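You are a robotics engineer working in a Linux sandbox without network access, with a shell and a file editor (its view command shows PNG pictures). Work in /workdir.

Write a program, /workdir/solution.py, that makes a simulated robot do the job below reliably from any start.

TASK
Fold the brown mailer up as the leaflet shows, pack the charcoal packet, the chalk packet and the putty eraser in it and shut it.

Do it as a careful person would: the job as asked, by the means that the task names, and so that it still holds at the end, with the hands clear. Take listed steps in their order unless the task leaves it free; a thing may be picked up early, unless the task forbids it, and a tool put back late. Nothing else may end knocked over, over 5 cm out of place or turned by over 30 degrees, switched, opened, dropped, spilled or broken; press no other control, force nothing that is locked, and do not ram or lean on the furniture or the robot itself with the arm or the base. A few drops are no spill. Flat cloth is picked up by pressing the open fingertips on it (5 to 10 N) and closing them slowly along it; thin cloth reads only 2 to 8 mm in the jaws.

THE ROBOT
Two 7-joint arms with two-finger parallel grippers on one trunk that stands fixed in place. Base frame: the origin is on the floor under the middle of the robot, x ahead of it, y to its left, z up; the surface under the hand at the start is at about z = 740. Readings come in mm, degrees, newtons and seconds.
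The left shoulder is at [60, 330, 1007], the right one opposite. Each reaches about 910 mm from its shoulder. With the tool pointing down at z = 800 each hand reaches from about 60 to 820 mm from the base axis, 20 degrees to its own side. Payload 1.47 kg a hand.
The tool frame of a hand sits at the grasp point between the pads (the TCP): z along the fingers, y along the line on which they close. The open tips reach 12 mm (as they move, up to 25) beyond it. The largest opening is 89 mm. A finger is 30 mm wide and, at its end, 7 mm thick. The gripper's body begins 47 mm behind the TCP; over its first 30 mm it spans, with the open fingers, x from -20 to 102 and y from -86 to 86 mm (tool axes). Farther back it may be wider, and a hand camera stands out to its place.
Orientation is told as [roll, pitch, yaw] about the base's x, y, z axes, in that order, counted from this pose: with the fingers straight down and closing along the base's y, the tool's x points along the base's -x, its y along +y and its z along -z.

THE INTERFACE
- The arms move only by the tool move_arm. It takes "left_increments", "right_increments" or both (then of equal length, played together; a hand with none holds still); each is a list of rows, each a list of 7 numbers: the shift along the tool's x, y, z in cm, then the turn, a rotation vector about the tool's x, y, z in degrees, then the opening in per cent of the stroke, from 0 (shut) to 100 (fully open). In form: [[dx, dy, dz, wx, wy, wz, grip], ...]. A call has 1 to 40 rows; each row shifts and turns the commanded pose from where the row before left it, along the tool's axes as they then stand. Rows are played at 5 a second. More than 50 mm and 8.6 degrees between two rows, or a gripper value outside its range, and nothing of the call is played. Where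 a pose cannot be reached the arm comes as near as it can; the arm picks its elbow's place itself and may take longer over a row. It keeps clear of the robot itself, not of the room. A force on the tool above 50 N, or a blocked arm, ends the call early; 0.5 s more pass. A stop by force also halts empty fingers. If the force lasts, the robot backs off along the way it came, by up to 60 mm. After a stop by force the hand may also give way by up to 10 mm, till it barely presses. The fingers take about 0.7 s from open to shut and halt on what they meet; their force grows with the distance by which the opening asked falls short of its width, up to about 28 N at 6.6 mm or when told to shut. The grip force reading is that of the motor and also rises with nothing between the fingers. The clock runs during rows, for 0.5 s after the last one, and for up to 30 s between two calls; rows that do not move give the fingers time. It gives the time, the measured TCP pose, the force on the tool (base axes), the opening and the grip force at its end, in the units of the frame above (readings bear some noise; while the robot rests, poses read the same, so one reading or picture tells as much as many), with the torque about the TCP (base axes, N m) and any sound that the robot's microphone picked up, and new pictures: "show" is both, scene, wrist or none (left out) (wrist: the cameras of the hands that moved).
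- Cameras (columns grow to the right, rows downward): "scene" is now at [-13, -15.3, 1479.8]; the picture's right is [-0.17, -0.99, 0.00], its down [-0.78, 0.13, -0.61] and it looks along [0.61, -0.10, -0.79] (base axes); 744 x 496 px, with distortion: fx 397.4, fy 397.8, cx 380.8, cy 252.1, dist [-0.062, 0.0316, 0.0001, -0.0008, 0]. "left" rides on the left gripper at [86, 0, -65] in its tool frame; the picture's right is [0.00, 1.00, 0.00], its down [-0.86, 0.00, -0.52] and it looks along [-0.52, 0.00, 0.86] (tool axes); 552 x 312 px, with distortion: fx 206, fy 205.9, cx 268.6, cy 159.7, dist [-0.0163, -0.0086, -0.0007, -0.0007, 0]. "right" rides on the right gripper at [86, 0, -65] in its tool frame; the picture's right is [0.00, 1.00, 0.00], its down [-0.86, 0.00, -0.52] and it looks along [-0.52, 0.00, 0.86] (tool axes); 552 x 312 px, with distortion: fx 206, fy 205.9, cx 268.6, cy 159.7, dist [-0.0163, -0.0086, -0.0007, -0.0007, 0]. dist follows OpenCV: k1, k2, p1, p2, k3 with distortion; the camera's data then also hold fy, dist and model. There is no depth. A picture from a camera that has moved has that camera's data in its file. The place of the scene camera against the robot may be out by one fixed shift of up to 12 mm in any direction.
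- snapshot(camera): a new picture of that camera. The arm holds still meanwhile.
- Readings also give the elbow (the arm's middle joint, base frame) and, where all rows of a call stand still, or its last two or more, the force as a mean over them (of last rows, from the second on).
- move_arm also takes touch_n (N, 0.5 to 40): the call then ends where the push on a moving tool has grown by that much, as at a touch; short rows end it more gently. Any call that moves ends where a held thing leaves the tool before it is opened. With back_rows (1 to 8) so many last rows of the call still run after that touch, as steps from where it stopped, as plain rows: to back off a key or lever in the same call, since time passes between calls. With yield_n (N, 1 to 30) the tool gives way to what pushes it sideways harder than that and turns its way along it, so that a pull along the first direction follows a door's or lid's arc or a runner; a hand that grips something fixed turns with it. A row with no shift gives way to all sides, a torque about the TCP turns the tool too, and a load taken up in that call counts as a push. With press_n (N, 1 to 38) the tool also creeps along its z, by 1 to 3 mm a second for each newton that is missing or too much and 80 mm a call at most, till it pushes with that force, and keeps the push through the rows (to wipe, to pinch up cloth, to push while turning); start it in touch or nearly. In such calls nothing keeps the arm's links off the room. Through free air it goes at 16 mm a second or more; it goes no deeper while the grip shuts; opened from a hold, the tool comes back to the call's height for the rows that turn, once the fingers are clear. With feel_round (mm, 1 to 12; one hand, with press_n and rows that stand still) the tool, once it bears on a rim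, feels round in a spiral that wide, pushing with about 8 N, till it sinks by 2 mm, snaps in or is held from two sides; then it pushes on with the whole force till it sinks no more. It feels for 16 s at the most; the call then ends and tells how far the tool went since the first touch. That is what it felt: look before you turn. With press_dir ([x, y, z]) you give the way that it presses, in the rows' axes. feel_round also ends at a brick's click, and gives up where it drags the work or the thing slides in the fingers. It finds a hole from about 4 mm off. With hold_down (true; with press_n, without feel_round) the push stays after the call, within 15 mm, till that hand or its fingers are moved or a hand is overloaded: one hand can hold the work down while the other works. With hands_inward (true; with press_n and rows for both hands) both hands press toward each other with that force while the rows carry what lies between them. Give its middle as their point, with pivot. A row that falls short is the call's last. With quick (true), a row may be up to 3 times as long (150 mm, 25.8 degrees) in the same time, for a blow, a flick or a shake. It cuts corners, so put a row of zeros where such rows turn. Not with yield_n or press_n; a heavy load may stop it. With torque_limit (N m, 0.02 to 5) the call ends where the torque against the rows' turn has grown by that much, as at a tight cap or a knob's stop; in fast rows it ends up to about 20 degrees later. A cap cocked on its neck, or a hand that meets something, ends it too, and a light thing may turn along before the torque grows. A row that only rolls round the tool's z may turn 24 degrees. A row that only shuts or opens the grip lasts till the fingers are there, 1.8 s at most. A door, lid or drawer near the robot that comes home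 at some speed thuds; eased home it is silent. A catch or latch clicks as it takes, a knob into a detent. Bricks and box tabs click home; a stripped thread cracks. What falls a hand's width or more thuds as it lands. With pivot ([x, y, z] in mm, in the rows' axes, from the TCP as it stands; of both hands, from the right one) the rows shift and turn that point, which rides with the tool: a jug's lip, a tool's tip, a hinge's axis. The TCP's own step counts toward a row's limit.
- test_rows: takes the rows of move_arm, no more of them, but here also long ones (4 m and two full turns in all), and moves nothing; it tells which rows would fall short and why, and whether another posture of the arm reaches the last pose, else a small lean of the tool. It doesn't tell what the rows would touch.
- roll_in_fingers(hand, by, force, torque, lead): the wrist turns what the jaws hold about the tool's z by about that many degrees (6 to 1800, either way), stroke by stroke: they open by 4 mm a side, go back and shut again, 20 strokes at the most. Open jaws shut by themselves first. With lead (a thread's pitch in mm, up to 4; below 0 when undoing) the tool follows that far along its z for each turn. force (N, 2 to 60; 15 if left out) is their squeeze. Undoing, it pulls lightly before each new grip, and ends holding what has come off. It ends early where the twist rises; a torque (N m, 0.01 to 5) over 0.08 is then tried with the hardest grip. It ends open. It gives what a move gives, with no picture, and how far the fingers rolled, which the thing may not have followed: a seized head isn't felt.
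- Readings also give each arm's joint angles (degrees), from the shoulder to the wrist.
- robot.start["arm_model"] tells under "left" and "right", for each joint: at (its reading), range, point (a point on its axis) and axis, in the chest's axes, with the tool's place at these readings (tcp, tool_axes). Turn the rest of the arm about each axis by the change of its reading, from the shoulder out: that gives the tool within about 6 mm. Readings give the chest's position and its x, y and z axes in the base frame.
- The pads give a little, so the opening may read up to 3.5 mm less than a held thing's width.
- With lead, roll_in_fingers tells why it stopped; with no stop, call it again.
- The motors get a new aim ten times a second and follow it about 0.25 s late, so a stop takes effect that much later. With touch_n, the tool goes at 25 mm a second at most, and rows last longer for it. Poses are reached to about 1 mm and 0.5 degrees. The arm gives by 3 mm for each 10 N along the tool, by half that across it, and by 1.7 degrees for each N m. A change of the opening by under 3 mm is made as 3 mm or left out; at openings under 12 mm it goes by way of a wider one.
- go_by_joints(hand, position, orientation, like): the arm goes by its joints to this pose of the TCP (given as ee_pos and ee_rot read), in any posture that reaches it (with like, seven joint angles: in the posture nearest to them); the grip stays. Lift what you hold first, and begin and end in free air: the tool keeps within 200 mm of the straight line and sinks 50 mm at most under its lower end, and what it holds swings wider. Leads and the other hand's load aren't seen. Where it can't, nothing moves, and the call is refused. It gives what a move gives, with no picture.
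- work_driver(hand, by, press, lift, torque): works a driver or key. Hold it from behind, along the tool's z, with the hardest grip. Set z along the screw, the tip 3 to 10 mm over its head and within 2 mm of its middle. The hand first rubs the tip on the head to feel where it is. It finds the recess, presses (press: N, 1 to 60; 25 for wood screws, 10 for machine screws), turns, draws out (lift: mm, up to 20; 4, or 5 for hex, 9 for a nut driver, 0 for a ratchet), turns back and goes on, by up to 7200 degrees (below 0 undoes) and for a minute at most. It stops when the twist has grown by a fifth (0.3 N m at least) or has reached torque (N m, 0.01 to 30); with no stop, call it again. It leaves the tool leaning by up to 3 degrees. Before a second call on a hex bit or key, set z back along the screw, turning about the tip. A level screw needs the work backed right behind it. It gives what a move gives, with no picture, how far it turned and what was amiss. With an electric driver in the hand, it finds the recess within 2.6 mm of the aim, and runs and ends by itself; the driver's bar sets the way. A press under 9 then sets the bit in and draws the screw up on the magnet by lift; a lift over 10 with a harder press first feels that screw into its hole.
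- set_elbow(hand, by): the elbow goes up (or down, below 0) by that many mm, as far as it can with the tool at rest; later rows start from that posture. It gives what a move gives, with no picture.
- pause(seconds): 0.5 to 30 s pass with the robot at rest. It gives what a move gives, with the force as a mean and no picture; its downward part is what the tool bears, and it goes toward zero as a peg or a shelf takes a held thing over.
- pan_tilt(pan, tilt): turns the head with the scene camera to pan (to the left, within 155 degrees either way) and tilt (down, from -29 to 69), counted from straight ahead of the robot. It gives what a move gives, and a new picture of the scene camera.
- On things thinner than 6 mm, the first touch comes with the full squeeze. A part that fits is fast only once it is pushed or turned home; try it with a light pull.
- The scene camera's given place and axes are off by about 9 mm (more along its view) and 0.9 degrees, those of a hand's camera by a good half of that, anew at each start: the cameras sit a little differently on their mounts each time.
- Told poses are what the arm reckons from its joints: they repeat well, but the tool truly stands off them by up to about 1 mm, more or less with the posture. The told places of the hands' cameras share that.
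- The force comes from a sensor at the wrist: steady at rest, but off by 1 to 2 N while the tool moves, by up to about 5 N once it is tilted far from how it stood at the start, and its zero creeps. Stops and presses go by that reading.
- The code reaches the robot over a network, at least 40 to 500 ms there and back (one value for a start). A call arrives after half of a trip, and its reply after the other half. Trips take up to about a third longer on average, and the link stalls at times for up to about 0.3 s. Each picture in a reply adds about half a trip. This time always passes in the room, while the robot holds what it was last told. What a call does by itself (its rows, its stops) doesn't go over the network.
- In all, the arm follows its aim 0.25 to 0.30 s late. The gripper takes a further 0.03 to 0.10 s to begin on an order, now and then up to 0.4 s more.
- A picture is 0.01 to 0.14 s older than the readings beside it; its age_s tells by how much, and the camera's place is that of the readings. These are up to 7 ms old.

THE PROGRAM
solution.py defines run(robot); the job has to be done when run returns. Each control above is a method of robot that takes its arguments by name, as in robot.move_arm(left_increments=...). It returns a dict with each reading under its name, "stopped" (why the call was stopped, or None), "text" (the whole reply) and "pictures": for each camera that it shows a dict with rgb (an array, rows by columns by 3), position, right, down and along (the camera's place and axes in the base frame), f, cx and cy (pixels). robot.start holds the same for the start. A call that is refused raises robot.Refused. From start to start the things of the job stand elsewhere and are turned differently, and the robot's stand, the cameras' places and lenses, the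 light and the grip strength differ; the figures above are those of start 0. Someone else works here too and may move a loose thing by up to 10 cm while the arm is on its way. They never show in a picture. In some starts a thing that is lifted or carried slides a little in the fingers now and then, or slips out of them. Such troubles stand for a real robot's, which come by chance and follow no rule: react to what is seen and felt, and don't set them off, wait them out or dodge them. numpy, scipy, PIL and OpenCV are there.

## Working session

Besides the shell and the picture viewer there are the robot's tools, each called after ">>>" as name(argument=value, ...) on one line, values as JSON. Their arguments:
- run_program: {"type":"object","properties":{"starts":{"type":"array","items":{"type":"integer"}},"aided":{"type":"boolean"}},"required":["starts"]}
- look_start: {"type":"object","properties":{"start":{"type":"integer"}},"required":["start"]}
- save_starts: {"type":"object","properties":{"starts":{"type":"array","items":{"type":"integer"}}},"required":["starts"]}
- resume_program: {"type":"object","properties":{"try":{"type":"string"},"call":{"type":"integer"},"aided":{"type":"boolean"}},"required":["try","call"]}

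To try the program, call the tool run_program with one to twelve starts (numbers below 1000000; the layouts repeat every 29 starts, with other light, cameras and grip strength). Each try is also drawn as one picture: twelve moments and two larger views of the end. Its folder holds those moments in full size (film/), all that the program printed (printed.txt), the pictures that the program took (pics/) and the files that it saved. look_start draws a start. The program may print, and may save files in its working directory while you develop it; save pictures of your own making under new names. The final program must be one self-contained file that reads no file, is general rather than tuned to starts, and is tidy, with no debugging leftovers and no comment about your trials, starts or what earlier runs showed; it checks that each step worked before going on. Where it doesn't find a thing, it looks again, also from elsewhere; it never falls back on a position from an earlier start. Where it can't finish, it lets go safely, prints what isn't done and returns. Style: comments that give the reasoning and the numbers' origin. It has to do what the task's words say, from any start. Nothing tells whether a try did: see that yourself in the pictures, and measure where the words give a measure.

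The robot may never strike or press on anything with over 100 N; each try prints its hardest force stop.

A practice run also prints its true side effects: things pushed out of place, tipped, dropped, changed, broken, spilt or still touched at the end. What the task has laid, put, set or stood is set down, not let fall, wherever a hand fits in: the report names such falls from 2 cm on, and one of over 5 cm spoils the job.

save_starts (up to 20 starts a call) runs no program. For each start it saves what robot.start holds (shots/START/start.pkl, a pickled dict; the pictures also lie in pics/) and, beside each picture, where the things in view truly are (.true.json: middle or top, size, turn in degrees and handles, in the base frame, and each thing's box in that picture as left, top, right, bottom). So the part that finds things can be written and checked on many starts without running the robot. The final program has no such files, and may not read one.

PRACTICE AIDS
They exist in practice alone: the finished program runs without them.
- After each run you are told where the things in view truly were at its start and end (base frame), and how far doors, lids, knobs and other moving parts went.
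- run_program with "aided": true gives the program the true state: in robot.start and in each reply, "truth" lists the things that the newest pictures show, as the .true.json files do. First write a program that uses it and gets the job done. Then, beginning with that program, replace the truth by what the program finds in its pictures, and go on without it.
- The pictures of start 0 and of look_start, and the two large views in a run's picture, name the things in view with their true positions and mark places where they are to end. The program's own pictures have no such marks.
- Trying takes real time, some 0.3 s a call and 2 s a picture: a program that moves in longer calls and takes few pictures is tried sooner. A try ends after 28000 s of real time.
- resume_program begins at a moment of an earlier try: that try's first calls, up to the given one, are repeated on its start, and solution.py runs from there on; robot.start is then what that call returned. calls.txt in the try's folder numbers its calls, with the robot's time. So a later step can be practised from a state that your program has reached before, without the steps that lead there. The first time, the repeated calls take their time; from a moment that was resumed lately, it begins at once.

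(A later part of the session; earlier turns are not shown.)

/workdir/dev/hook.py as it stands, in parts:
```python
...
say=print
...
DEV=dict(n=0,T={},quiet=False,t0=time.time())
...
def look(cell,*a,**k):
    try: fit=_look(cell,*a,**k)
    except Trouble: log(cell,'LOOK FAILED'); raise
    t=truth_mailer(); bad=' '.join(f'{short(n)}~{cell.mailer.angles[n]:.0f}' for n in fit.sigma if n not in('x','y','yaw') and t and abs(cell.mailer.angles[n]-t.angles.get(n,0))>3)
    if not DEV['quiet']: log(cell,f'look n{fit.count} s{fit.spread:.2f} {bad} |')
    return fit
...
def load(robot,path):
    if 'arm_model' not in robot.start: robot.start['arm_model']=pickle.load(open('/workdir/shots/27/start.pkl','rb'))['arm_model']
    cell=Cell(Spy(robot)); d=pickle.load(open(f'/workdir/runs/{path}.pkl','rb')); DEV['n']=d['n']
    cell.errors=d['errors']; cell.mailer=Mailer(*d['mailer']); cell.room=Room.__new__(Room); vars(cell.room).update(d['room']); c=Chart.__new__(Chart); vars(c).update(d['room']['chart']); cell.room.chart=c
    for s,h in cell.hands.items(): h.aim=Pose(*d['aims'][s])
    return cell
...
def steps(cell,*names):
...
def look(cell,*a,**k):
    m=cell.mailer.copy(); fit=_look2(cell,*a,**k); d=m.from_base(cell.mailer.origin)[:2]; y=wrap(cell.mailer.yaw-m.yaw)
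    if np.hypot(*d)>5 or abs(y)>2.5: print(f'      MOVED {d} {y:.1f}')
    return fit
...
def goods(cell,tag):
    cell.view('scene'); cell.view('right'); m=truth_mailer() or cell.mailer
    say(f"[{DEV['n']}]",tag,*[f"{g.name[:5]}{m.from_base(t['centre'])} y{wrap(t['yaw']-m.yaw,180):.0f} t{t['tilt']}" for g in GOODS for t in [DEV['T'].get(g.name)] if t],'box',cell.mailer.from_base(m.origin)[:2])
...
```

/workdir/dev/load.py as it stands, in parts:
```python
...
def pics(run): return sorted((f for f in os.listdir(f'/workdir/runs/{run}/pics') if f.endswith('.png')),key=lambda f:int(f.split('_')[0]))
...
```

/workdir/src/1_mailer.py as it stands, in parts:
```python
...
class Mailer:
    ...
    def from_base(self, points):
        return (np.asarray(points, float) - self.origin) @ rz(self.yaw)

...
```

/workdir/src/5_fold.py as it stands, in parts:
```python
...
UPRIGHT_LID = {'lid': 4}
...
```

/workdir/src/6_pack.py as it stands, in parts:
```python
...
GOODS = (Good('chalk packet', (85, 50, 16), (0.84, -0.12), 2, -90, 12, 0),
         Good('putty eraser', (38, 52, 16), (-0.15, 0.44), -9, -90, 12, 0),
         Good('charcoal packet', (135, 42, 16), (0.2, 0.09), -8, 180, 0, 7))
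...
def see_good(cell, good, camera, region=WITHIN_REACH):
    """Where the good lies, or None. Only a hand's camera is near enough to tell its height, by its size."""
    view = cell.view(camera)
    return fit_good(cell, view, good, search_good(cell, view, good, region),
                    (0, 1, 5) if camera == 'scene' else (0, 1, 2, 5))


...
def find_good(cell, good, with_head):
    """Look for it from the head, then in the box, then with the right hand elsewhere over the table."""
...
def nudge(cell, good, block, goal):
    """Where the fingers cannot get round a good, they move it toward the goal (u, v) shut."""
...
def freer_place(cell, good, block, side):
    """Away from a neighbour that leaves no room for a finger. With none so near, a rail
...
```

>>> resume_program(try="133_start5202", call=403, aided=true)

```text
start 5202: the program crashed; ended at 685 s after 2 calls; force stops 0; side effects: none; picture: runs/134_start5202/film.png
truly, at the start (base frame, mm): brown mailer middle [302.0, 156.0, 741.0], turned -81.0 degrees; charcoal packet middle [409.0, -200.0, 757.0], turned 105.0 degrees; brown mailer inside top [306.0, 156.0, 743.0], turned -81.0 degrees; chalk packet middle [494.0, -184.0, 757.0], turned 101.0 degrees; putty eraser middle [574.0, -168.0, 757.0], turned 98.0 degrees; brown mailer lid middle [474.0, 184.0, 741.0], turned to -0.0 degrees (shut 90.0, open 0.0); brown mailer tuck flap middle [555.0, 197.0, 741.0], turned to -0.0 degrees (shut 90.0, open 0.0); brown mailer left lid wing middle [455.0, 291.0, 741.0], turned to 0.0 degrees (shut 90.0, open 0.0); brown mailer back wall middle [389.0, 170.0, 741.0], turned to -0.0 degrees (shut 90.0, open 0.0); brown mailer right lid wing middle [490.0, 76.0, 741.0], turned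 to 0.0 degrees (shut 90.0, open 0.0); brown mailer left back ear middle [369.0, 281.0, 741.0], turned to 0.0 degrees (shut 90.0, open 0.0); goods board middle [490.0, -184.0, 750.0], turned 101.0 degrees; brown mailer right back ear middle [405.0, 58.0, 741.0], turned to 0.0 degrees (shut 90.0, open 0.0); mailer leaflet middle [767.0, 168.0, 873.0], turned -89.0 degrees; brown mailer left outer wall middle [281.0, 284.0, 741.0], turned to -0.0 degrees (shut 90.0, open 0.0); brown mailer left wall top middle [274.0, 323.0, 741.0], turned to 0.0 degrees (shut 90.0, open 0.0)
truly, at the end (base frame, mm): brown mailer middle [423.0, 166.0, 741.0], turned -91.0 degrees; charcoal packet middle [406.0, -198.0, 757.0], turned 105.0 degrees; brown mailer inside top [427.0, 166.0, 743.0], turned -91.0 degrees; chalk packet middle [493.0, -184.0, 757.0], turned 101.0 degrees; putty eraser middle [574.0, -168.0, 757.0], turned 98.0 degrees; brown mailer left lid wing middle [478.0, 274.0, 863.0], turned to 0.1 degrees (shut 90.0, open 0.0); brown mailer right lid wing middle [473.0, 56.0, 863.0], turned to 0.1 degrees (shut 90.0, open 0.0); brown mailer tuck flap middle [474.0, 165.0, 947.0], turned to 1.3 degrees (shut 90.0, open 0.0); brown mailer left wall top middle [426.0, 256.0, 816.0], turned to 69.6 degrees (shut 90.0, open 0.0); brown mailer right wall top middle [421.0, 76.0, 815.0], turned to 88.5 degrees (shut 90.0, open 0.0); brown mailer left outer wall middle [426.0, 260.0, 778.0], turned to 89.9 degrees (shut 90.0, open 0.0); brown mailer left front ear middle [397.0, 257.0, 777.0], turned to 89.5 degrees (shut 90.0, open 0.0); brown mailer left inner wall middle [425.0, 252.0, 781.0], turned to 108.7 degrees (shut 90.0, open 0.0); brown mailer right outer wall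 middle [421.0, 73.0, 778.0], turned to 89.6 degrees (shut 90.0, open 0.0); brown mailer lid middle [475.0, 165.0, 864.0], turned to 0.7 degrees (shut 90.0, open 0.0); brown mailer left back ear middle [454.0, 256.0, 777.0], turned to 89.5 degrees (shut 90.0, open 0.0)
truly, parts that move: brown mailer lid turns from 90 (shut) to 0 (open) degrees: -0 at the start, -0 to 0.7 on the way, 0.7 at the end; brown mailer tuck flap turns from 90 (shut) to 0 (open) degrees: -0 at the start, -0 to 1.3 on the way, 1.3 at the end; brown mailer left lid wing turns from 90 (shut) to 0 (open) degrees: 0 at the start, 0 to 0.1 on the way, 0.1 at the end; brown mailer back wall turns from 90 (shut) to 0 (open) degrees: -0 at the start, -0 to 88.3 on the way, 88.3 at the end; brown mailer right lid wing turns from 90 (shut) to 0 (open) degrees: 0 at the start, 0 to 0.1 on the way, 0.1 at the end; brown mailer left back ear turns from 90 (shut) to 0 (open) degrees: 0 at the start, 0 to 90.9 on the way, 89.5 at the end; brown mailer right back ear turns from 90 (shut) to 0 (open) degrees: 0 at the start, 0 to 89.8 on the way, 89.4 at the end; brown mailer left outer wall turns from 90 (shut) to 0 (open) degrees: -0 at the start, -0 to 90.3 on the way, 89.9 at the end
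Traceback (most recent call last):
  File "solution.py", line 2089, in run
    b=see_good(cell,GOODS[0],'scene'); e=see_good(cell,GOODS[1],'scene'); d=e.centre-b.centre
                                                                            ^^^^^^^^
AttributeError: 'NoneType' object has no attribute 'centre'
```

```bash
cd /workdir && ls runs/134_start5202/pics | grep png; python3 - <<'E'
exec(open('dev/load.py').read())
run='134_start5202'; f=[f for f in pics(run) if 'scene' in f][-1]
cv2.imwrite('/tmp/a.png',cv2.resize(cv2.imread(f'runs/{run}/pics/{f}')[100:340,250:610],None,fx=2,fy=2,interpolation=cv2.INTER_CUBIC))
E
```

```text
450_scene.png
451_scene.png
```

View /tmp/a.png

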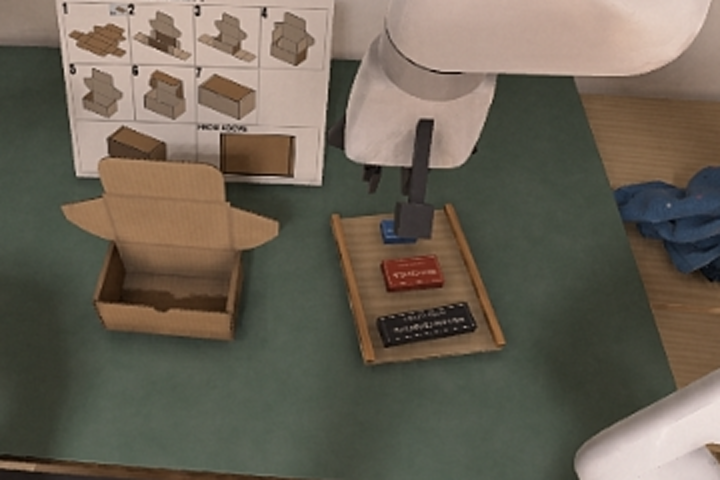

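```bash
cd /workdir && grep -n "freer_place" -r src | head; grep -n "def see_good" -A45 src/*.py | head -120
```

```text
src/6_pack.py:241:def freer_place(cell, good, block, side):
src/6_pack.py:388:                goal = freer_place(cell, good, block, (-1) ** attempt)
src/6_pack.py:125:def see_good(cell, good, camera, region=WITHIN_REACH):
src/6_pack.py-126-    """Where the good lies, or None. Only a hand's camera is near enough to tell its height, by its size."""
src/6_pack.py-127-    view = cell.view(camera)
src/6_pack.py-128-    return fit_good(cell, view, good, search_good(cell, view, good, region),
src/6_pack.py-129-                    (0, 1, 5) if camera == 'scene' else (0, 1, 2, 5))
src/6_pack.py-130-
src/6_pack.py-131-
src/6_pack.py-132-def peek(cell, good):
src/6_pack.py-133-    """The head cannot see the floor of the box, so the left hand looks straight down into it."""
src/6_pack.py-134-    hand = cell.hands[LEFT]
src/6_pack.py-135-    way = [hand.pose(tip, lean(0, 20, 180), 50) for tip in ((170, -55, 200), (0, -32, 140))]
src/6_pack.py-136-    hand.prepare(*way)
src/6_pack.py-137-    hand.go(*way)
src/6_pack.py-138-    block = see_good(cell, good, 'left', Region(cell.mailer.origin, 180, stack_under(good)))
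src/6_pack.py-139-    hand.withdraw((170, -25, 60))
src/6_pack.py-140-    return block
src/6_pack.py-141-
src/6_pack.py-142-
src/6_pack.py-143-def find_good(cell, good, with_head):
src/6_pack.py-144-    """Look for it from the head, then in the box, then with the right hand elsewhere over the table."""
src/6_pack.py-145-    def from_the_head():
src/6_pack.py-146-        return see_good(cell, good, 'scene') if with_head else None
src/6_pack.py-147-
src/6_pack.py-148-    block = from_the_head()
src/6_pack.py-149-    if not block or by_the_box(cell, block):
src/6_pack.py-150-        block = peek(cell, good) or block
src/6_pack.py-151-    for spot in ((300, -520), (520, -280), (350, -100)):
src/6_pack.py-152-        if not block:
src/6_pack.py-153-            cell.hands[RIGHT].swing(Pose(np.array([*spot, TABLE + 330]), TOOL_DOWN, WIDE))
src/6_pack.py-154-            block = from_the_head() or see_good(cell, good, 'right')
src/6_pack.py-155-    if not block:
src/6_pack.py-156-        raise Trouble('it is not to be seen')
src/6_pack.py-157-    return block
src/6_pack.py-158-
src/6_pack.py-159-
src/6_pack.py-160-def straddle(good, block, height, slack=0.):
src/6_pack.py-161-    """The pose in which the fingers stand round the block, slack mm wider than it,
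src/6_pack.py-162-    with their lowest corner this high over its foot."""
src/6_pack.py-163-    axes, opening = block.axes @ lean(0, good.tilt, 0), good.size[1] + slack
src/6_pack.py-164-    tip = block.centre + UP * (height - good.size[2] / 2 + 12 * np.sin(np.radians(good.tilt)))
src/6_pack.py-165-    return Pose(tip - axes[:, 2] * tip_reach(opening), axes, opening)
src/6_pack.py-166-
src/6_pack.py-167-
src/6_pack.py-168-def turned_like(block, other):
src/6_pack.py-169-    """A block looks the same after half a turn: give it the heading nearer to the other's."""
src/6_pack.py-170-    return block if block.axes[:, 0] @ other.axes[:, 0] > 0 else Block(block.centre, block.axes @ rz(180))
```

```bash
cd /workdir && cat src/6_pack*.py
```

```text
# -------------------------------------------------------------------- packing
#
# Side by side, the goods would leave no room for the gripper's knuckles, which
# stand 45 mm out from each pad. So they are stacked in the middle, 48 mm high.

# size: along the pads, between the pads, height. colour: as View gives it.
# v, heading: where it goes in the box. The hand has to lean forward, off the upright
# lid: by a tilt against the good where the pads allow that, else by a roll with it.
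Good = namedtuple('Good', 'name size colour v heading tilt roll')
GOODS = (Good('chalk packet', (85, 50, 16), (0.84, -0.12), 2, -90, 12, 0),
         Good('putty eraser', (38, 52, 16), (-0.15, 0.44), -9, -90, 12, 0),
         Good('charcoal packet', (135, 42, 16), (0.2, 0.09), -8, 180, 0, 7))
CHARCOAL = GOODS[2]
BACKDROP = ((0, 0), (0.35, -0.15), (0.5, -0.4))  # table; card and board; the board's rails
BOARD = 9.  # how thick the board under the goods is
CORNERS = np.array([(x, y, z) for x in (-.5, .5) for y in (-.5, .5) for z in (-.5, .5)])

Block = namedtuple('Block', 'centre axes')
Region = namedtuple('Region', 'middle radius foot')  # where to search, and on what height
WITHIN_REACH = Region(SHOULDERS[RIGHT], 800, BOARD)  # of the right hand, pointing down


def corners_of(good, block):
    return block.centre + (CORNERS * good.size) @ block.axes.T


def inside_box(cell, block):
    return (np.abs(cell.mailer.from_base(block.centre)[:2]) < (88, 52)).all()


def card_within(cell, block, middle, half_size):
    """Whether a wall or a wing stands over this rectangle, given in the block's axes."""
    edges = (edge_points(cell.mailer, slice(None), EDGE_PLACE) - block.centre) @ block.axes
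    return (np.abs(edges[:, :2] - middle) < half_size).all(1).any()


def by_the_box(cell, block):
    """Whether the box is in the way of the hand (170 by 100 mm) that would come down on it."""
    return inside_box(cell, block) or card_within(cell, block, (0, 0), (50, 85))


def hull(view, points):
    return cv2.convexHull(view.project(points).astype(np.float32))[:, 0]


def likeness(cell, view, good):
    """From 1 where a pixel has this good's colour to -1 where it has another; 0 if it is hidden."""
    def distance(colour):
        return np.hypot(view.red - colour[0], view.blue - colour[1])

    others = [*BACKDROP, *(other.colour for other in GOODS if other is not good)]
    margin = np.min([distance(colour) for colour in others], axis=0) - distance(good.colour)
    score = np.clip(margin / 0.1, -1, 1).astype(np.float32)
    if good is CHARCOAL:  # white has the same hue; the packet is darker than the table
        green = view.rgb[..., 1]
        score = np.minimum(score, np.clip((1.15 - green / np.median(green[view.table])) / 0.2, -1, 1))
    # Closed over the print; blur against the brighter board takes a pixel off the rim.
    score = cv2.erode(cv2.dilate(score, disc(4)), disc(3))
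    position, axes = view.camera()
    hiding = [hull(view, part) for hand in cell.hands.values() for part in hand.dark_parts()
              if ((part - position) @ axes[:, 2]).min() > 20]
    score[cv2.dilate(fill(score.shape, hiding), disc(2)) > 0] = 0
    return score


def search_good(cell, view, good, region):
    """The place on the table at which a patch of the good's size and colour stands out most."""
    (middle, radius, foot), room, height = region, cell.room, good.size[2]
    near = np.linalg.norm(room.chart.points[..., :2] - middle[:2], axis=2) < radius
    patch = Chart((0, 0, 0), np.full(2, 90), room.chart.pitch)
    evidence = sample(likeness(cell, view, good), view.project(room.chart.points + UP * (foot + height)))
    best, best_score = None, -np.inf
    for yaw in range(0, 180, 10):
        outline = corners_of(good, Block(0, rz(yaw)))[[0, 2, 6, 4]]
        inside = fill(patch.points.shape[:2], [patch.cells(outline)])
        ring = cv2.dilate(inside, disc(3)) - inside
        scores = cv2.filter2D(evidence, -1, inside / inside.sum() - ring / ring.sum())
        _, score, _, (column, row) = cv2.minMaxLoc(scores, (near & (room.from_edge > 0)).astype(np.uint8))
        if score > best_score:
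            best, best_score = Block(room.chart.points[row, column] + UP * (foot + height / 2), rz(yaw)), score
    return best


def fit_good(cell, view, good, guess, free):
    """Move the guess till its silhouette holds most of the good's colour. free numbers
    what may change: 0 to 2 the shifts along its own axes, 3 to 5 the turns about them.
    Gives None unless the silhouette is mostly of that colour in the end, and what is round it is not."""
    score = likeness(cell, view, good)
    if by_the_box(cell, guess):  # the walls may hide a part of it
        walls = [view.project(face) for face, name in zip(cell.mailer.faces()[::2], PANELS)
                 if name in ('front', ('outer', RIGHT), ('outer', LEFT))]
        score[(fill(score.shape, walls) > 0) & (score < 0)] = 0
    running = np.cumsum(score, 1)

    def moved(values):
        change = np.zeros(6)
        change[list(free)] = values
        change[2] = max(change[2], TABLE + good.size[2] / 2 - guess.centre[2])  # not through the table
        return Block(guess.centre + guess.axes @ change[:3],
                     guess.axes @ Rotation.from_rotvec(change[3:], degrees=True).as_matrix())

    def content(values, margin=0):
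        """By Green's theorem, a sum over an area is that of the rows' running sums along its rim."""
        corners = hull(view, corners_of(good._replace(size=np.add(good.size, margin)), moved(values)))
        sides = np.roll(corners, -1, 0) - corners
        rim = corners[:, None] + sides[:, None] * np.linspace(0.01, 0.99, 50)[:, None] - (0.5, 0)
        rim[..., 0] = rim[..., 0].clip(0, running.shape[1] - 1)
        return sample(running, rim).mean(1) @ sides[:, 1]

    def improved(values):
        for spread in (8, 3):
            simplex = values + spread * np.vstack([np.zeros(len(free)), np.eye(len(free))])
            values = minimize(lambda v: -content(v), values, method='Nelder-Mead',
                              options=dict(initial_simplex=simplex, xatol=0.1, fatol=np.inf)).x
        return values

    # The eraser is nearly square, so a guess at its heading may be a quarter turn out.
    values = max((improved(np.equal(free, 5) * quarter) for quarter in (0., 90.)), key=content)
    block = moved(values)
    area = cv2.contourArea(hull(view, corners_of(good, block)))
    near = np.linalg.norm(block.centre - guess.centre) < 60
    return block if near and content(values) > max(0.4 * area, content(values, (20, 20, 0))) else None


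def see_good(cell, good, camera, region=WITHIN_REACH):
    """Where the good lies, or None. Only a hand's camera is near enough to tell its height, by its size."""
    view = cell.view(camera)
    return fit_good(cell, view, good, search_good(cell, view, good, region),
                    (0, 1, 5) if camera == 'scene' else (0, 1, 2, 5))


def peek(cell, good):
    """The head cannot see the floor of the box, so the left hand looks straight down into it."""
    hand = cell.hands[LEFT]
    way = [hand.pose(tip, lean(0, 20, 180), 50) for tip in ((170, -55, 200), (0, -32, 140))]
    hand.prepare(*way)
    hand.go(*way)
    block = see_good(cell, good, 'left', Region(cell.mailer.origin, 180, stack_under(good)))
    hand.withdraw((170, -25, 60))
    return block


def find_good(cell, good, with_head):
    """Look for it from the head, then in the box, then with the right hand elsewhere over the table."""
    def from_the_head():
        return see_good(cell, good, 'scene') if with_head else None

    block = from_the_head()
    if not block or by_the_box(cell, block):
        block = peek(cell, good) or block
    for spot in ((300, -520), (520, -280), (350, -100)):
        if not block:
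            cell.hands[RIGHT].swing(Pose(np.array([*spot, TABLE + 330]), TOOL_DOWN, WIDE))
            block = from_the_head() or see_good(cell, good, 'right')
    if not block:
        raise Trouble('it is not to be seen')
    return block


def straddle(good, block, height, slack=0.):
    """The pose in which the fingers stand round the block, slack mm wider than it,
    with their lowest corner this high over its foot."""
    axes, opening = block.axes @ lean(0, good.tilt, 0), good.size[1] + slack
    tip = block.centre + UP * (height - good.size[2] / 2 + 12 * np.sin(np.radians(good.tilt)))
    return Pose(tip - axes[:, 2] * tip_reach(opening), axes, opening)


def turned_like(block, other):
    """A block looks the same after half a turn: give it the heading nearer to the other's."""
    return block if block.axes[:, 0] @ other.axes[:, 0] > 0 else Block(block.centre, block.axes @ rz(180))


def stack_under(good):
    return CARD + sum(other.size[2] for other in GOODS[:GOODS.index(good)])


def berth(cell, good):
    """The good in its place on the stack."""
    return Block(cell.mailer.to_base((0, good.v, stack_under(good) + good.size[2] / 2)),
                 rz(cell.mailer.yaw + good.heading))


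def aloft(cell, good, u=0., w=95.):
    """The good carried with its foot at the height w, 7 mm further from the lid than it ends."""
    return Block(cell.mailer.to_base((u, good.v - 7, w + good.size[2] / 2)),
                 rz(cell.mailer.yaw) @ rx(good.roll) @ rz(good.heading))


def lies_right(cell, good, block, leeway=0):
    """Under the next good's middle, and clear of where the wings and the tuck come down.
    With a leeway of 4, any place in the box will do: they may yet push it aside."""
    u, v, _ = cell.mailer.from_base(corners_of(good, block)).T
    return (inside_box(cell, block)
            and np.linalg.norm((block.centre - berth(cell, good).centre)[:2]) < 14 + 22 * leeway
            and np.abs(u).max() < 74 + leeway ** 2 and v.min() > -45 - leeway ** 2 / 2)


def rise(hand):
    """Straight up, till the fingers are above the box's rim."""
    return hand.shifted((0, 0, max(100 - hand.tip()[2], 0)))


def leave_box(hand):
    hand.withdraw((0, -30, 50), (max(200 - hand.tip()[0], 0), -30, 70))  # before the wing


def nudge(cell, good, block, goal):
    """Where the fingers cannot get round a good, they move it toward the goal (u, v) shut."""
    hand, holder = cell.hands[RIGHT], cell.hands[LEFT]
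    u, v, _ = cell.mailer.from_base(block.centre)
    end = cell.mailer.from_base(corners_of(good, block))[:, 0].max()
    on_rim = inside_box(cell, block) and end > 95
    on_floor = inside_box(cell, block) and not on_rim

    def at(u, v, w, hand=hand):
        """The hand leans off the nearest wall and off the lid."""
        tilt = -u / 4 if on_floor and hand is not holder else 30
        return hand.pose((u, v, w), ry(tilt) @ rx(12) @ down(-90), 0, (7, 0, 0))

    spot = (end + 30 if on_rim else u, min(v, 6) if on_floor else v)
    way = [hand.shifted((max(200 - u, 0), -30, 20), at(*spot, 140)), at(*spot, 140), at(*spot, 82)]
    hand.prepare(*way, at(*spot, 10), at(*goal, 10))
    hand.go(*way)
    if on_rim:  # pushed by its upper end, it slides in
        hand.go(at(65, v, 82), step=5)
    else:  # pressed on its top, it follows the fingers
        hand.go(at(*spot, 10), step=3, touch_n=3)
        if on_floor:  # and so would the box, unless its left wall is held down
            on_wall = [at(*tip, holder) for tip in ((170, -40, 170), (88, -15, 105), (88, -15, 78))]
            holder.prepare(*on_wall)
            hold(holder, on_wall, 12)
        hand.go(at(goal[0], goal[1] + spot[1] - v, hand.tip()[2]), step=4,
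                press_n=5, press_dir=(-UP @ hand.aim.axes).tolist())
    hand.go(rise(hand), step=15, exact=False)
    if on_floor:
        holder.release()
        leave_box(holder)
    leave_box(hand)


def freer_place(cell, good, block, side):
    """Away from a neighbour that leaves no room for a finger. With none so near, a rail
    may be in the way or the arm too short: then to this side, and nearer to the robot."""
    seen = [see_good(cell, other, 'scene') for other in GOODS[GOODS.index(good) + 1:]]
    offsets = sorted((other.centre - block.centre for other in seen if other), key=np.linalg.norm)
    across = block.axes[:, 1]
    if offsets and np.linalg.norm(offsets[0]) < 78:
        return block.centre - 20 * np.sign(offsets[0] @ across) * across
    return block.centre + 20 * side * across - (15, 0, 0)


def take(hand, good):
    """3 mm under its width the pads hold it firmly (6 to 20 N), and do not crush it."""
    if not -2 < hand.grip(good.size[1] - 3) - good.size[1] < 4:
        raise Trouble('it is not between the fingers')


def lay_flat(cell, good, v):
    """The long packet may fall so that it leans on the right wall's rim, with its foot on the table.
    At any slope it then crosses the line that rises at 45 degrees from u = 120, w = 38."""
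    hand = cell.hands[RIGHT]

    def at(tip, tilt, slack):
        return hand.pose(tip, ry(tilt) @ down(180), good.size[1] + slack)

    way_in = [at((120 + back, v, 38 + back), 45, 24) for back in (110, 0)]
    way_out = [at((205, -20, 45), 45, -3), at((215, -20, 35), 0, -3)]
    hand.prepare(*way_in, *way_out)
    hand.go(way_in[0])
    hand.go(way_in[1], step=8, touch_n=6)
    take(hand, good)
    hand.go(*way_out, step=10, holding=True)
    hand.go(at((215, -20, 1), 0, -3), step=4, touch_n=8)  # it turns between the pads till it lies flat
    hand.grip(good.size[1] + 12)
    hand.withdraw((0, 0, 60), (60, 0, 150))


def holding_at(good, block, height=0.):
    return straddle(good, block, height + 2, -3)


def low_way(cell, good, origin):
    """From over its origin to the box's right end, just above the other goods. The hand turns
    no nearer than u = 300: its camera sweeps 120 mm round it, and the wing ends at u = 147."""
    lifted = holding_at(good, origin, 28)
    aside = max(300 - cell.mailer.from_base(origin.centre)[0], 0)
    return [lifted, cell.hands[RIGHT].shifted((aside, 0, 0), lifted),
            *(holding_at(good, aloft(cell, good, u, 37)) for u in (300, 230))]


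def pick_up(cell, good, block, slack):
    """Gives where the good lay."""
    hand = cell.hands[RIGHT]

    def path(block):
        return [straddle(good, block, 110, 20), straddle(good, block, 0), *low_way(cell, good, block)[1:3],
                straddle(good, aloft(cell, good), 0), straddle(good, berth(cell, good), 0)]

    def cost(block):
        """The camera stands out behind the fingers, and the box must not be there. Near half
        a turn, a degree more or less would send the wrist round the other way, against its stop."""
        swivel = np.linalg.norm(rotation_vector(block.axes.T @ berth(cell, good).axes))
        camera_blocked = card_within(cell, block, (-80, 0), (60, 35))
        return hand.effort(path(block)) + 40 * camera_blocked + (swivel / 100) ** 5

    block = min(block, Block(block.centre, block.axes @ rz(180)), key=cost)
    hand.prepare(*path(block))
    # It may be moved while the hand comes, so it is looked at again from each height.
    for height, limit in ((170, 120), (110, 120), (45, 12)):
        hand.go(straddle(good, block, height, 20), exact=height < 100)  # high up, the reach is shorter
        seen = see_good(cell, good, 'right')
        if not seen or np.linalg.norm((seen.centre - block.centre)[:2]) > limit or by_the_box(cell, seen):
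            raise Trouble('it has moved')
        block = turned_like(seen, block)
    if not hand.gets_through(path(block)[1:]):
        raise Trouble('from where it lies now, this posture does not get it into the box')
    hand.go(straddle(good, block, 30, slack), step=10)
    hand.go(straddle(good, block, -10, slack), step=4, touch_n=4)
    if hand.measured().position[2] > straddle(good, block, 9, slack).position[2]:
        raise Trouble('the fingers do not get down beside it')
    hand.go(hand.shifted((0, 0, 1.5 + 0.15 * slack)))  # closing lengthens the fingers
    take(hand, good)
    return block


def set_down(cell, good, origin):
    """Carry the good from its origin into the box, and lower it till it touches."""
    hand = cell.hands[RIGHT]
    hand.go(*low_way(cell, good, origin), step=25, holding=True)
    look(cell, UPRIGHT_LID)
    for _ in range(3):
        hand.go(rise(hand), holding_at(good, aloft(cell, good)), step=25, holding=True)
        # It may have slid or swung between the pads.
        held = fit_good(cell, cell.view('right'), good, aloft(cell, good), (0, 1, 2, 4))
        if not held:
            raise Trouble('it is not in the hand')
        hangs = hand.tip()[2] - cell.mailer.from_base(corners_of(good, held))[:, 2].min()
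        hand.go(hand.shifted((0, good.v, 98) - cell.mailer.from_base(held.centre)), step=8, holding=True)
        hand.go(hand.shifted((0, 0, stack_under(good) - 110)), step=4, touch_n=4, holding=True)
        if hand.tip()[2] - hangs < stack_under(good) + 16:  # any higher, it has met a wall's rim
            return
    raise Trouble('it does not go into the box')


def put_back(cell, good, origin):
    """Set a good that is still held down where it lay."""
    hand = cell.hands[RIGHT]
    hand.go(rise(hand), holding_at(good, aloft(cell, good, 230)), *reversed(low_way(cell, good, origin)),
            step=25, exact=False)
    hand.go(hand.shifted((0, 0, -hand.tip()[2])), step=4, touch_n=4, exact=False)


def carry_in(cell, good, block, slack):
    """Tells whether the good is seen in its place afterwards."""
    hand = cell.hands[RIGHT]
    origin = pick_up(cell, good, block, slack)
    try:
        set_down(cell, good, origin)
    except Trouble:
        hand.sync()
        if hand.reading('grip_width') > good.size[1] - 2:
            put_back(cell, good, origin)
        raise
    hand.grip(good.size[1] + 6)
    hand.go(rise(hand), step=15, exact=False)
    block = fit_good(cell, cell.view('right'), good, berth(cell, good), (0, 1, 5))
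    leave_box(hand)
    return block and lies_right(cell, good, block)


def pack_good(cell, good):
    leeway = 0
    for attempt in range(9):
        look(cell, UPRIGHT_LID)
        block = find_good(cell, good, with_head=attempt % 3 < 2)
        if lies_right(cell, good, block, leeway):
            return
        _, v, w = cell.mailer.from_base(block.centre)
        try:
            if inside_box(cell, block):
                leeway += 1
                nudge(cell, good, block, (0, good.v))
            elif by_the_box(cell, block) and good is CHARCOAL and (w > 30 or attempt % 4 == 3):
                lay_flat(cell, good, v)  # now and then on suspicion: the head cannot tell a height
            elif by_the_box(cell, block):
                nudge(cell, good, block, (215, -20))  # the side flap lay there, so it is free
            elif attempt in (3, 6):
                goal = freer_place(cell, good, block, (-1) ** attempt)
                nudge(cell, good, block, cell.mailer.from_base(goal)[:2])
            elif carry_in(cell, good, block, slack=(9, 9, 5)[attempt % 3]):
                return
        except Trouble as trouble:
            print(f'The {good.name}: {trouble}. Trying again.')
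            cell.let_go()
    raise Trouble('it is not in its place in the box')
```

```bash
cd /workdir && python3 - <<'E'
p='src/6_pack.py'
s=open(p).read()
old="""    seen = [see_good(cell, other, 'scene') for other in GOODS[GOODS.index(good) + 1:]]
"""
new="""    seen = [see_good(cell, other, 'scene') or see_good(cell, other, 'right')  # the hand may hide it from the head
            for other in GOODS[GOODS.index(good) + 1:]]
"""
assert old in s
open(p,'w').write(s.replace(old,new))
E
cat b.sh; ls; ls dev* 2>/dev/null; cat src/9* 2>/dev/null | head -150
```

```text
#!/bin/bash
# ./b.sh <<E def run... E  : dev build;  ./b.sh final : final build
cd /workdir
if [ "$1" = final ]; then cat src/*.py > solution.py; else cat src/*.py dev/hook.py - > solution.py; fi
python3 -m py_compile solution.py && rm -rf __pycache__
b.sh
dev
keep
mk.sh
pics
runs
shots
solution.py
src
start0
tab.py
v.png
geo.py
hook.py
kin.py
lib0.py
load.py
model.py
side.py
steps.py
t.py
```

```bash
cd /workdir && cat dev/hook.py; cat src/8_run.py; ls runs | tail -20; awk 'length>115' src/*.py
```

```text
# ======================================================= DEV ONLY (not in the final file)
import pickle,time,traceback
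np.set_printoptions(precision=1,suppress=True,linewidth=220)
say=print
def print(*a):
    with open('log.txt','a') as f: say(*a,file=f)
    if DEV.get('loud') or 'TROUBLE' in str(a) or 'again' in str(a) or 'Trouble' in str(a): say(*a)
PIV={'back wall':(0,51.5),'front wall':(0,-51.5),'left outer wall':(-93.2,0),'right outer wall':(93.2,0)}
KEY={'back wall':'back','front wall':'front','lid':'lid','tuck flap':'tuck'}
for _n,_s in(('right',1),('left',-1)):
    for _a,_b in(('outer wall','outer'),('wall top','top'),('inner wall','inner'),('back ear','back ear'),('front ear','front ear'),('lid wing','wing')): KEY[f'{_n} {_a}']=(_b,_s)
def short(k): return k[0].upper() if isinstance(k,str) else 'RL'[k[1]<0]+''.join(w[0] for w in k[0].split())
DEV=dict(n=0,T={},quiet=False,t0=time.time())
def truth_mailer():
    T=DEV['T']
    if 'brown mailer' not in T: return None
    m=T['brown mailer']; ang={KEY[k]:T[k]['now'] for k in KEY if k in T}
    P=[(p,T[k]['pivot'][:2]) for k,p in PIV.items() if k in T]+[((0,0),m['centre'][:2])]
    A,B=np.array([p[0] for p in P],float),np.array([p[1] for p in P],float); a=A-A.mean(0); b=B-B.mean(0)
    yaw=np.degrees(np.arctan2((a[:,0]*b[:,1]-a[:,1]*b[:,0]).sum(),(a*b).sum())) if len(A)>2 else m['yaw']
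    return Mailer([*(B.mean(0)-rz(yaw)[:2,:2]@A.mean(0)),740.],yaw,ang)
def angs(A): return ' '.join(f'{short(k)}{v:.0f}' for k,v in A.items() if abs(v)>=1.5)
def log(cell,tag,*hands):
    t=truth_mailer()
    print(f"[{DEV['n']}] {tag}",*[f'{h.name[0]}{h.tip()}F{h.force()}' for h in hands],(angs(t.angles)+f" d{cell.mailer.from_base(t.origin)[:2]} {wrap(t.yaw-cell.mailer.yaw):.1f}") if t and cell.mailer else '')
class Spy:
    def __init__(s,r): s.r=r; s.start=r.start; s.Refused=r.Refused
    def __getattr__(s,k):
        def f(**a):
            DEV['n']+=1
            try: rep=getattr(s.r,k)(**a)
            except s.r.Refused as e: print('   refused',k,str(e)[:150]); raise
            if 'truth' in rep and rep.get('pictures') and 'scene' in rep['pictures']: DEV['T']={t['name'].replace('brown mailer ',''):t for t in rep['truth']}
            if k=='move_arm':
                for n in('left','right'):
                    if n+'_increments' in a:
                        q=np.array(rep[n+'_joint angles']); room=np.minimum(q-LIM[0],LIM[1]-q)
                        if room.min()<6 or abs(q[1])<8: print(f"   ~{DEV['n']} NEAR {n[0]} {q.round()}",' < '.join(f.name for f in traceback.extract_stack()[-5:-8:-1]))
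            for l in rep['text'].split('\n'):
                if not l.startswith(('time:','left_','right_','chest','head pan','left joints allow','right joints allow','stops so far','taken')) and 'as was asked' not in l and not (k=='test_rows' and OKTEXT in l): print(f"   >{DEV['n']}",k[:4],l[:230])
            return rep
        return f
LIM=np.array([[-175,-116,-175,-3,-175,-95,-175],[175,118,175,181,175,178,175]])
OKTEXT='every row is in reach'
_look=look
def look(cell,*a,**k):
    try: fit=_look(cell,*a,**k)
    except Trouble: log(cell,'LOOK FAILED'); raise
    t=truth_mailer(); bad=' '.join(f'{short(n)}~{cell.mailer.angles[n]:.0f}' for n in fit.sigma if n not in('x','y','yaw') and t and abs(cell.mailer.angles[n]-t.angles.get(n,0))>3)
    if not DEV['quiet']: log(cell,f'look n{fit.count} s{fit.spread:.2f} {bad} |')
    return fit
def save(cell,tag):
    pickle.dump(dict(n=DEV['n'],errors=cell.errors,mailer=(cell.mailer.origin,cell.mailer.yaw,cell.mailer.angles),room=cell.room and {k:(vars(v) if k=='chart' else v) for k,v in vars(cell.room).items()},aims={s:tuple(h.aim) for s,h in cell.hands.items()}),open(f'state_{tag}.pkl','wb'))
    print(f"== {tag} done at call {DEV['n']} t={cell.reply['time']:.0f}s real={time.time()-DEV['t0']:.0f}s")
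def load(robot,path):
    if 'arm_model' not in robot.start: robot.start['arm_model']=pickle.load(open('/workdir/shots/27/start.pkl','rb'))['arm_model']
    cell=Cell(Spy(robot)); d=pickle.load(open(f'/workdir/runs/{path}.pkl','rb')); DEV['n']=d['n']
    cell.errors=d['errors']; cell.mailer=Mailer(*d['mailer']); cell.room=Room.__new__(Room); vars(cell.room).update(d['room']); c=Chart.__new__(Chart); vars(c).update(d['room']['chart']); cell.room.chart=c
    for s,h in cell.hands.items(): h.aim=Pose(*d['aims'][s])
    return cell
def traced(name,*sides):
    f=globals()[name]
    def g(cell,*a,**k):
        r=f(cell,*a,**k); cell.view('scene'); DEV['n']+=0; log(cell,name,*cell.hands.values()); return r
    globals()[name]=g
def steps(cell,*names):
    table=dict(zip(ALL,STEPS))
    for n in names:
        what,step=table[n]
        def wrapped(cell):
            try: step(cell)
            except Trouble as e:
                cell.view('scene'); log(cell,f'TROUBLE {e} @ '+' < '.join(f'{f.name}:{f.lineno}' for f in traceback.extract_tb(e.__traceback__)[:0:-1]),*cell.hands.values()); raise
        if not accomplish(cell,what,wrapped): say('GAVE UP',n); return
        save(cell,n)
    say('ALL DONE')
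_wait=Cell.wait
def wait(cell,s):
    _wait(cell,s)
    if not DEV['quiet']: cell.view('scene'); log(cell,'held',*cell.hands.values())
Cell.wait=wait
def good_err(good,b):
    t=DEV['T'].get(good.name)
    if b is None: return 'None'
    yaw=np.degrees(np.arctan2(b.axes[1,0],b.axes[0,0]))-(90 if good.size[0]<good.size[1] else 0)
    if not t: return f'{b.centre} {yaw:.0f}'
    return f"err{b.centre-t['centre']} {wrap(yaw-t['yaw'],180):.1f} pitch{np.degrees(np.arcsin(b.axes[2,0])):.1f}/{t['tilt']}"
_fit_good=fit_good
def fit_good(cell,view,good,guess,free):
    b=_fit_good(cell,view,good,guess,free)
    if not DEV['quiet']:
        if DEV.get('aided'): cell.view('scene')
        print(f"[{DEV['n']}] fit {good.name[:5]} {free} {good_err(good,b)}", b and cell.mailer.from_base(b.centre))
    return b
_gauge=gauge
def gauge(cell,name,angles,creases=None):
    views=[]; _v=cell.view; cell.view=lambda c:(views.append(_v(c)),views[-1])[1]
    try: a=_gauge(cell,name,angles,creases)
    finally: del cell.view
    ev=[v.card*cell.room.is_bare(v.ground(TABLE))-v.table for v in views]
    S=np.array([[(v.silhouette(Mailer(cell.mailer.origin,cell.mailer.yaw,{**cell.mailer.angles,name:x}))*e).sum() for v,e in zip(views,ev)] for x in angles]); S-=S[0]
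    log(cell,f'gauge {short(name)}={a} '+' '.join(f'{x}:'+'/'.join(f'{y:.0f}' for y in r) for x,r in list(zip(angles,S))[1:4])+' |'); return a
_grip=Hand.grip
def grip(self,o):
    w=_grip(self,o)
    if w>o+1 or self.reading('grip_force')>2: print(f"[{DEV['n']}] grip {self.name[0]} {o:.0f} -> {w:.1f} {float(self.reading('grip_force')):.0f}N")
    return w
Hand.grip=grip
ALL=('survey','front','back','room','ears','right','left','chalk','eraser','charcoal','tuck','lwing','rwing','lid')
_swing=Hand.swing
def swing(self,pose,path=(),*o):
    a=np.radians(self.reading('joint angles')); _swing(self,pose,path,*o); b=np.radians(self.reading('joint angles'))
    if not self.cell.room: return
    m=self.cell.mailer; P=edge_points(m,slice(None),EDGE_PLACE); best=1e9
    for t in np.linspace(0,1,30):
        p,R,J,_=self.chain.forward(a+t*(b-a)); pts=np.array([(0,45,12),(0,-45,12),(0,0,24),(100,0,-70),(0,80,-55),(0,-80,-55),(-55,0,-90)])@R.T+p
        if p[2]<min(self.chain.forward(a)[0][2],self.chain.forward(b)[0][2])-55: return
        best=min(best,np.linalg.norm(pts[:,None]-P,axis=2).min(),np.linalg.norm(J[3:,None]-P,axis=2).min()-50)
    if best<70: print(f"[{DEV['n']}] swing {self.name[0]} clearance {best:.0f} dq{np.degrees(b-a)}")
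Hand.swing=swing
_look2=look
def look(cell,*a,**k):
    m=cell.mailer.copy(); fit=_look2(cell,*a,**k); d=m.from_base(cell.mailer.origin)[:2]; y=wrap(cell.mailer.yaw-m.yaw)
    if np.hypot(*d)>5 or abs(y)>2.5: print(f'      MOVED {d} {y:.1f}')
    return fit
def dropper(cell,good,u):
    "pick the good up and let it fall in passing at this u"
    hand=cell.hands[RIGHT]; look(cell); o=pick_up(cell,good,find_good(cell,good,True),9)
    try:
        hand.go(holding_at(good,o,28),holding_at(good,aloft(cell,good,230,37)),step=25,holding=True)
        hand.go(holding_at(good,aloft(cell,good,230)),holding_at(good,aloft(cell,good,u)),step=25,holding=True)
        hand.grip(good.size[1]+8)
    except Trouble as e: print('real slip',e)
    hand.sync(); hand.go(rise(hand)); leave_box(hand); goods(cell,f'dropped {good.name} at {u}')
def goods(cell,tag):
    cell.view('scene'); cell.view('right'); m=truth_mailer() or cell.mailer
    say(f"[{DEV['n']}]",tag,*[f"{g.name[:5]}{m.from_base(t['centre'])} y{wrap(t['yaw']-m.yaw,180):.0f} t{t['tilt']}" for g in GOODS for t in [DEV['T'].get(g.name)] if t],'box',cell.mailer.from_base(m.origin)[:2])
_drag=nudge
def nudge(cell,good,block,goal):
    say('drag from',cell.mailer.from_base(block.centre),'to',goal); _drag(cell,good,block,goal); h=cell.hands[RIGHT]; goods(cell,f'dragged tip{h.tip()} F{h.force()}')
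_postures=Hand.postures
def postures(self,path,*o):
    r=_postures(self,path,*o)
    if not r or r[0][0]>8: print(f"[{DEV['n']}] STRAIN {self.name[0]} {r[0][0] if r else -1:.0f}",' < '.join(f.name for f in traceback.extract_stack()[-3:-7:-1]))
    return r
Hand.postures=postures
def loadx(robot,run,n,**angles):
    "resume a final-build try: calibration from its pictures, mailer from the truth"
    if 'arm_model' not in robot.start: robot.start['arm_model']=pickle.load(open('/workdir/shots/27/start.pkl','rb'))['arm_model']
    cell=Cell(Spy(robot)); d=pickle.load(open(f'/workdir/runs/{run}/state_x.pkl','rb')); DEV['n']=n
    cell.errors=d['errors']; cell.room=Room.__new__(Room); vars(cell.room).update(d['room']); c=Chart.__new__(Chart); vars(c).update(d['room']['chart']); cell.room.chart=c
    cell.view('scene'); cell.mailer=truth_mailer(); cell.mailer.origin[2]=d['mailer'][0][2]
    return cell
def show(cell,tag):
    cell.view('scene'); t=truth_mailer(); m=DEV['T']['brown mailer']
    log(cell,f"{tag} z{m['centre'][2]:.1f} t{m.get('tilt')} w{[round(float(h.reading('grip_width')),1) for h in cell.hands.values()]}",*cell.hands.values())
_move=Cell.move
def move(self,ways,*a,**k):
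    if DEV.get('probe') and self.room and k.get('exact',True) and 'press_n' not in k and any(np.linalg.norm(w[-1].position-h.aim.position)>3 or len(w)>6 for h,w in ways.items()):
        for d in ((-13,10,0),(-13,-10,0),(13,10,0)):
            W={h:[p._replace(position=p.position+d) for p in w][:40] for h,w in ways.items()}
            try: t=self.robot.r.test_rows(**{f'{h.name}_increments':h.rows(w,[1]*len(w)) for h,w in W.items()})['text']
            except self.robot.Refused: continue
            if 'short by' in t or 'out of reach' in t or OKTEXT not in t:
                print(f"[{DEV['n']}] MARGIN {d[:2]}",' < '.join(f'{f.name}:{f.lineno}' for f in traceback.extract_stack()[-3:-6:-1]),t[:200].replace('\n',' '))
    return _move(self,ways,*a,**k)
Cell.move=move

def full(cell,tag):
    T={}
    for c in ('right','left','scene'):
        r=cell.robot.snapshot(camera=c); T.update({t['name'].replace('brown mailer ',''):t for t in r['truth']})
    DEV['T']=T; log(cell,tag,*cell.hands.values())
# -------------------------------------------------------------------- the job

# Each step begins and ends with both hands free, and may be done a second time.
STEPS = (('laying the blank square', survey),
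         ('the front wall', fold_front_wall),
         ('the back wall', fold_back_wall),
         ('making room', make_room),
         ('the left ears', fold_left_ears),
         ('the right end', fold_right_end),
         ('the left end', fold_left_end),
         *((f'packing the {good.name}', partial(pack_good, good=good)) for good in GOODS),
         ('the tuck', fold_tuck),
         ('the left wing', partial(fold_wing, side=LEFT)),
         ('the right wing', partial(fold_wing, side=RIGHT)),
         ('shutting the lid', shut_lid))


def accomplish(cell, what, step):
    for _ in range(3):
        try:
            step(cell)
            return True
        except (Trouble, ValueError, cv2.error) as trouble:  # the last two: a picture with nothing to fit
            print(f'Trouble with {what}: {trouble}.')
            if cell.room:  # before that, no hand has come near anything
                cell.let_go()
    return False


def run(robot):
    cell = Cell(robot)
    for number, (what, step) in enumerate(STEPS):
        if not accomplish(cell, what, step):
            print(f'Not done: {", ".join(what for what, _ in STEPS[number:])}.')
            return
    print('The mailer is folded, packed and shut.')
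126_start4170
127_start5017
127_start5048
127_start5079
127_start5109
127_start5142
127_start5172
127_start5202
127_start5234
127_start5265
127_start5296
127_start5327
127_start5357
128_start5202
129_start5202
130_start5202
131_start5202
132_start5202
133_start5202
134_start5202
```

```bash
cd /workdir && ./b.sh <<'E'
def run(robot):
    DEV['aided']=True; DEV['quiet']=True
    cell=load(robot,'133_start5202/state_left')
    look(cell,UPRIGHT_LID); goods(cell,'start')
    g=GOODS[0]; b=find_good(cell,g,True)
    e=see_good(cell,GOODS[1],'scene') or see_good(cell,GOODS[1],'right')
    say('chalk',b.centre,'eraser',e and e.centre)
    d=np.array([574,-168,b.centre[2]])-b.centre; goal=b.centre+d/np.linalg.norm(d)*34
    nudge(cell,g,b,cell.mailer.from_base(goal)[:2])
    b=find_good(cell,g,True); say('freer',freer_place(cell,g,b,-1)-b.centre)
    steps(cell,'chalk'); goods(cell,'end')
E
```

```text
(no output)
```

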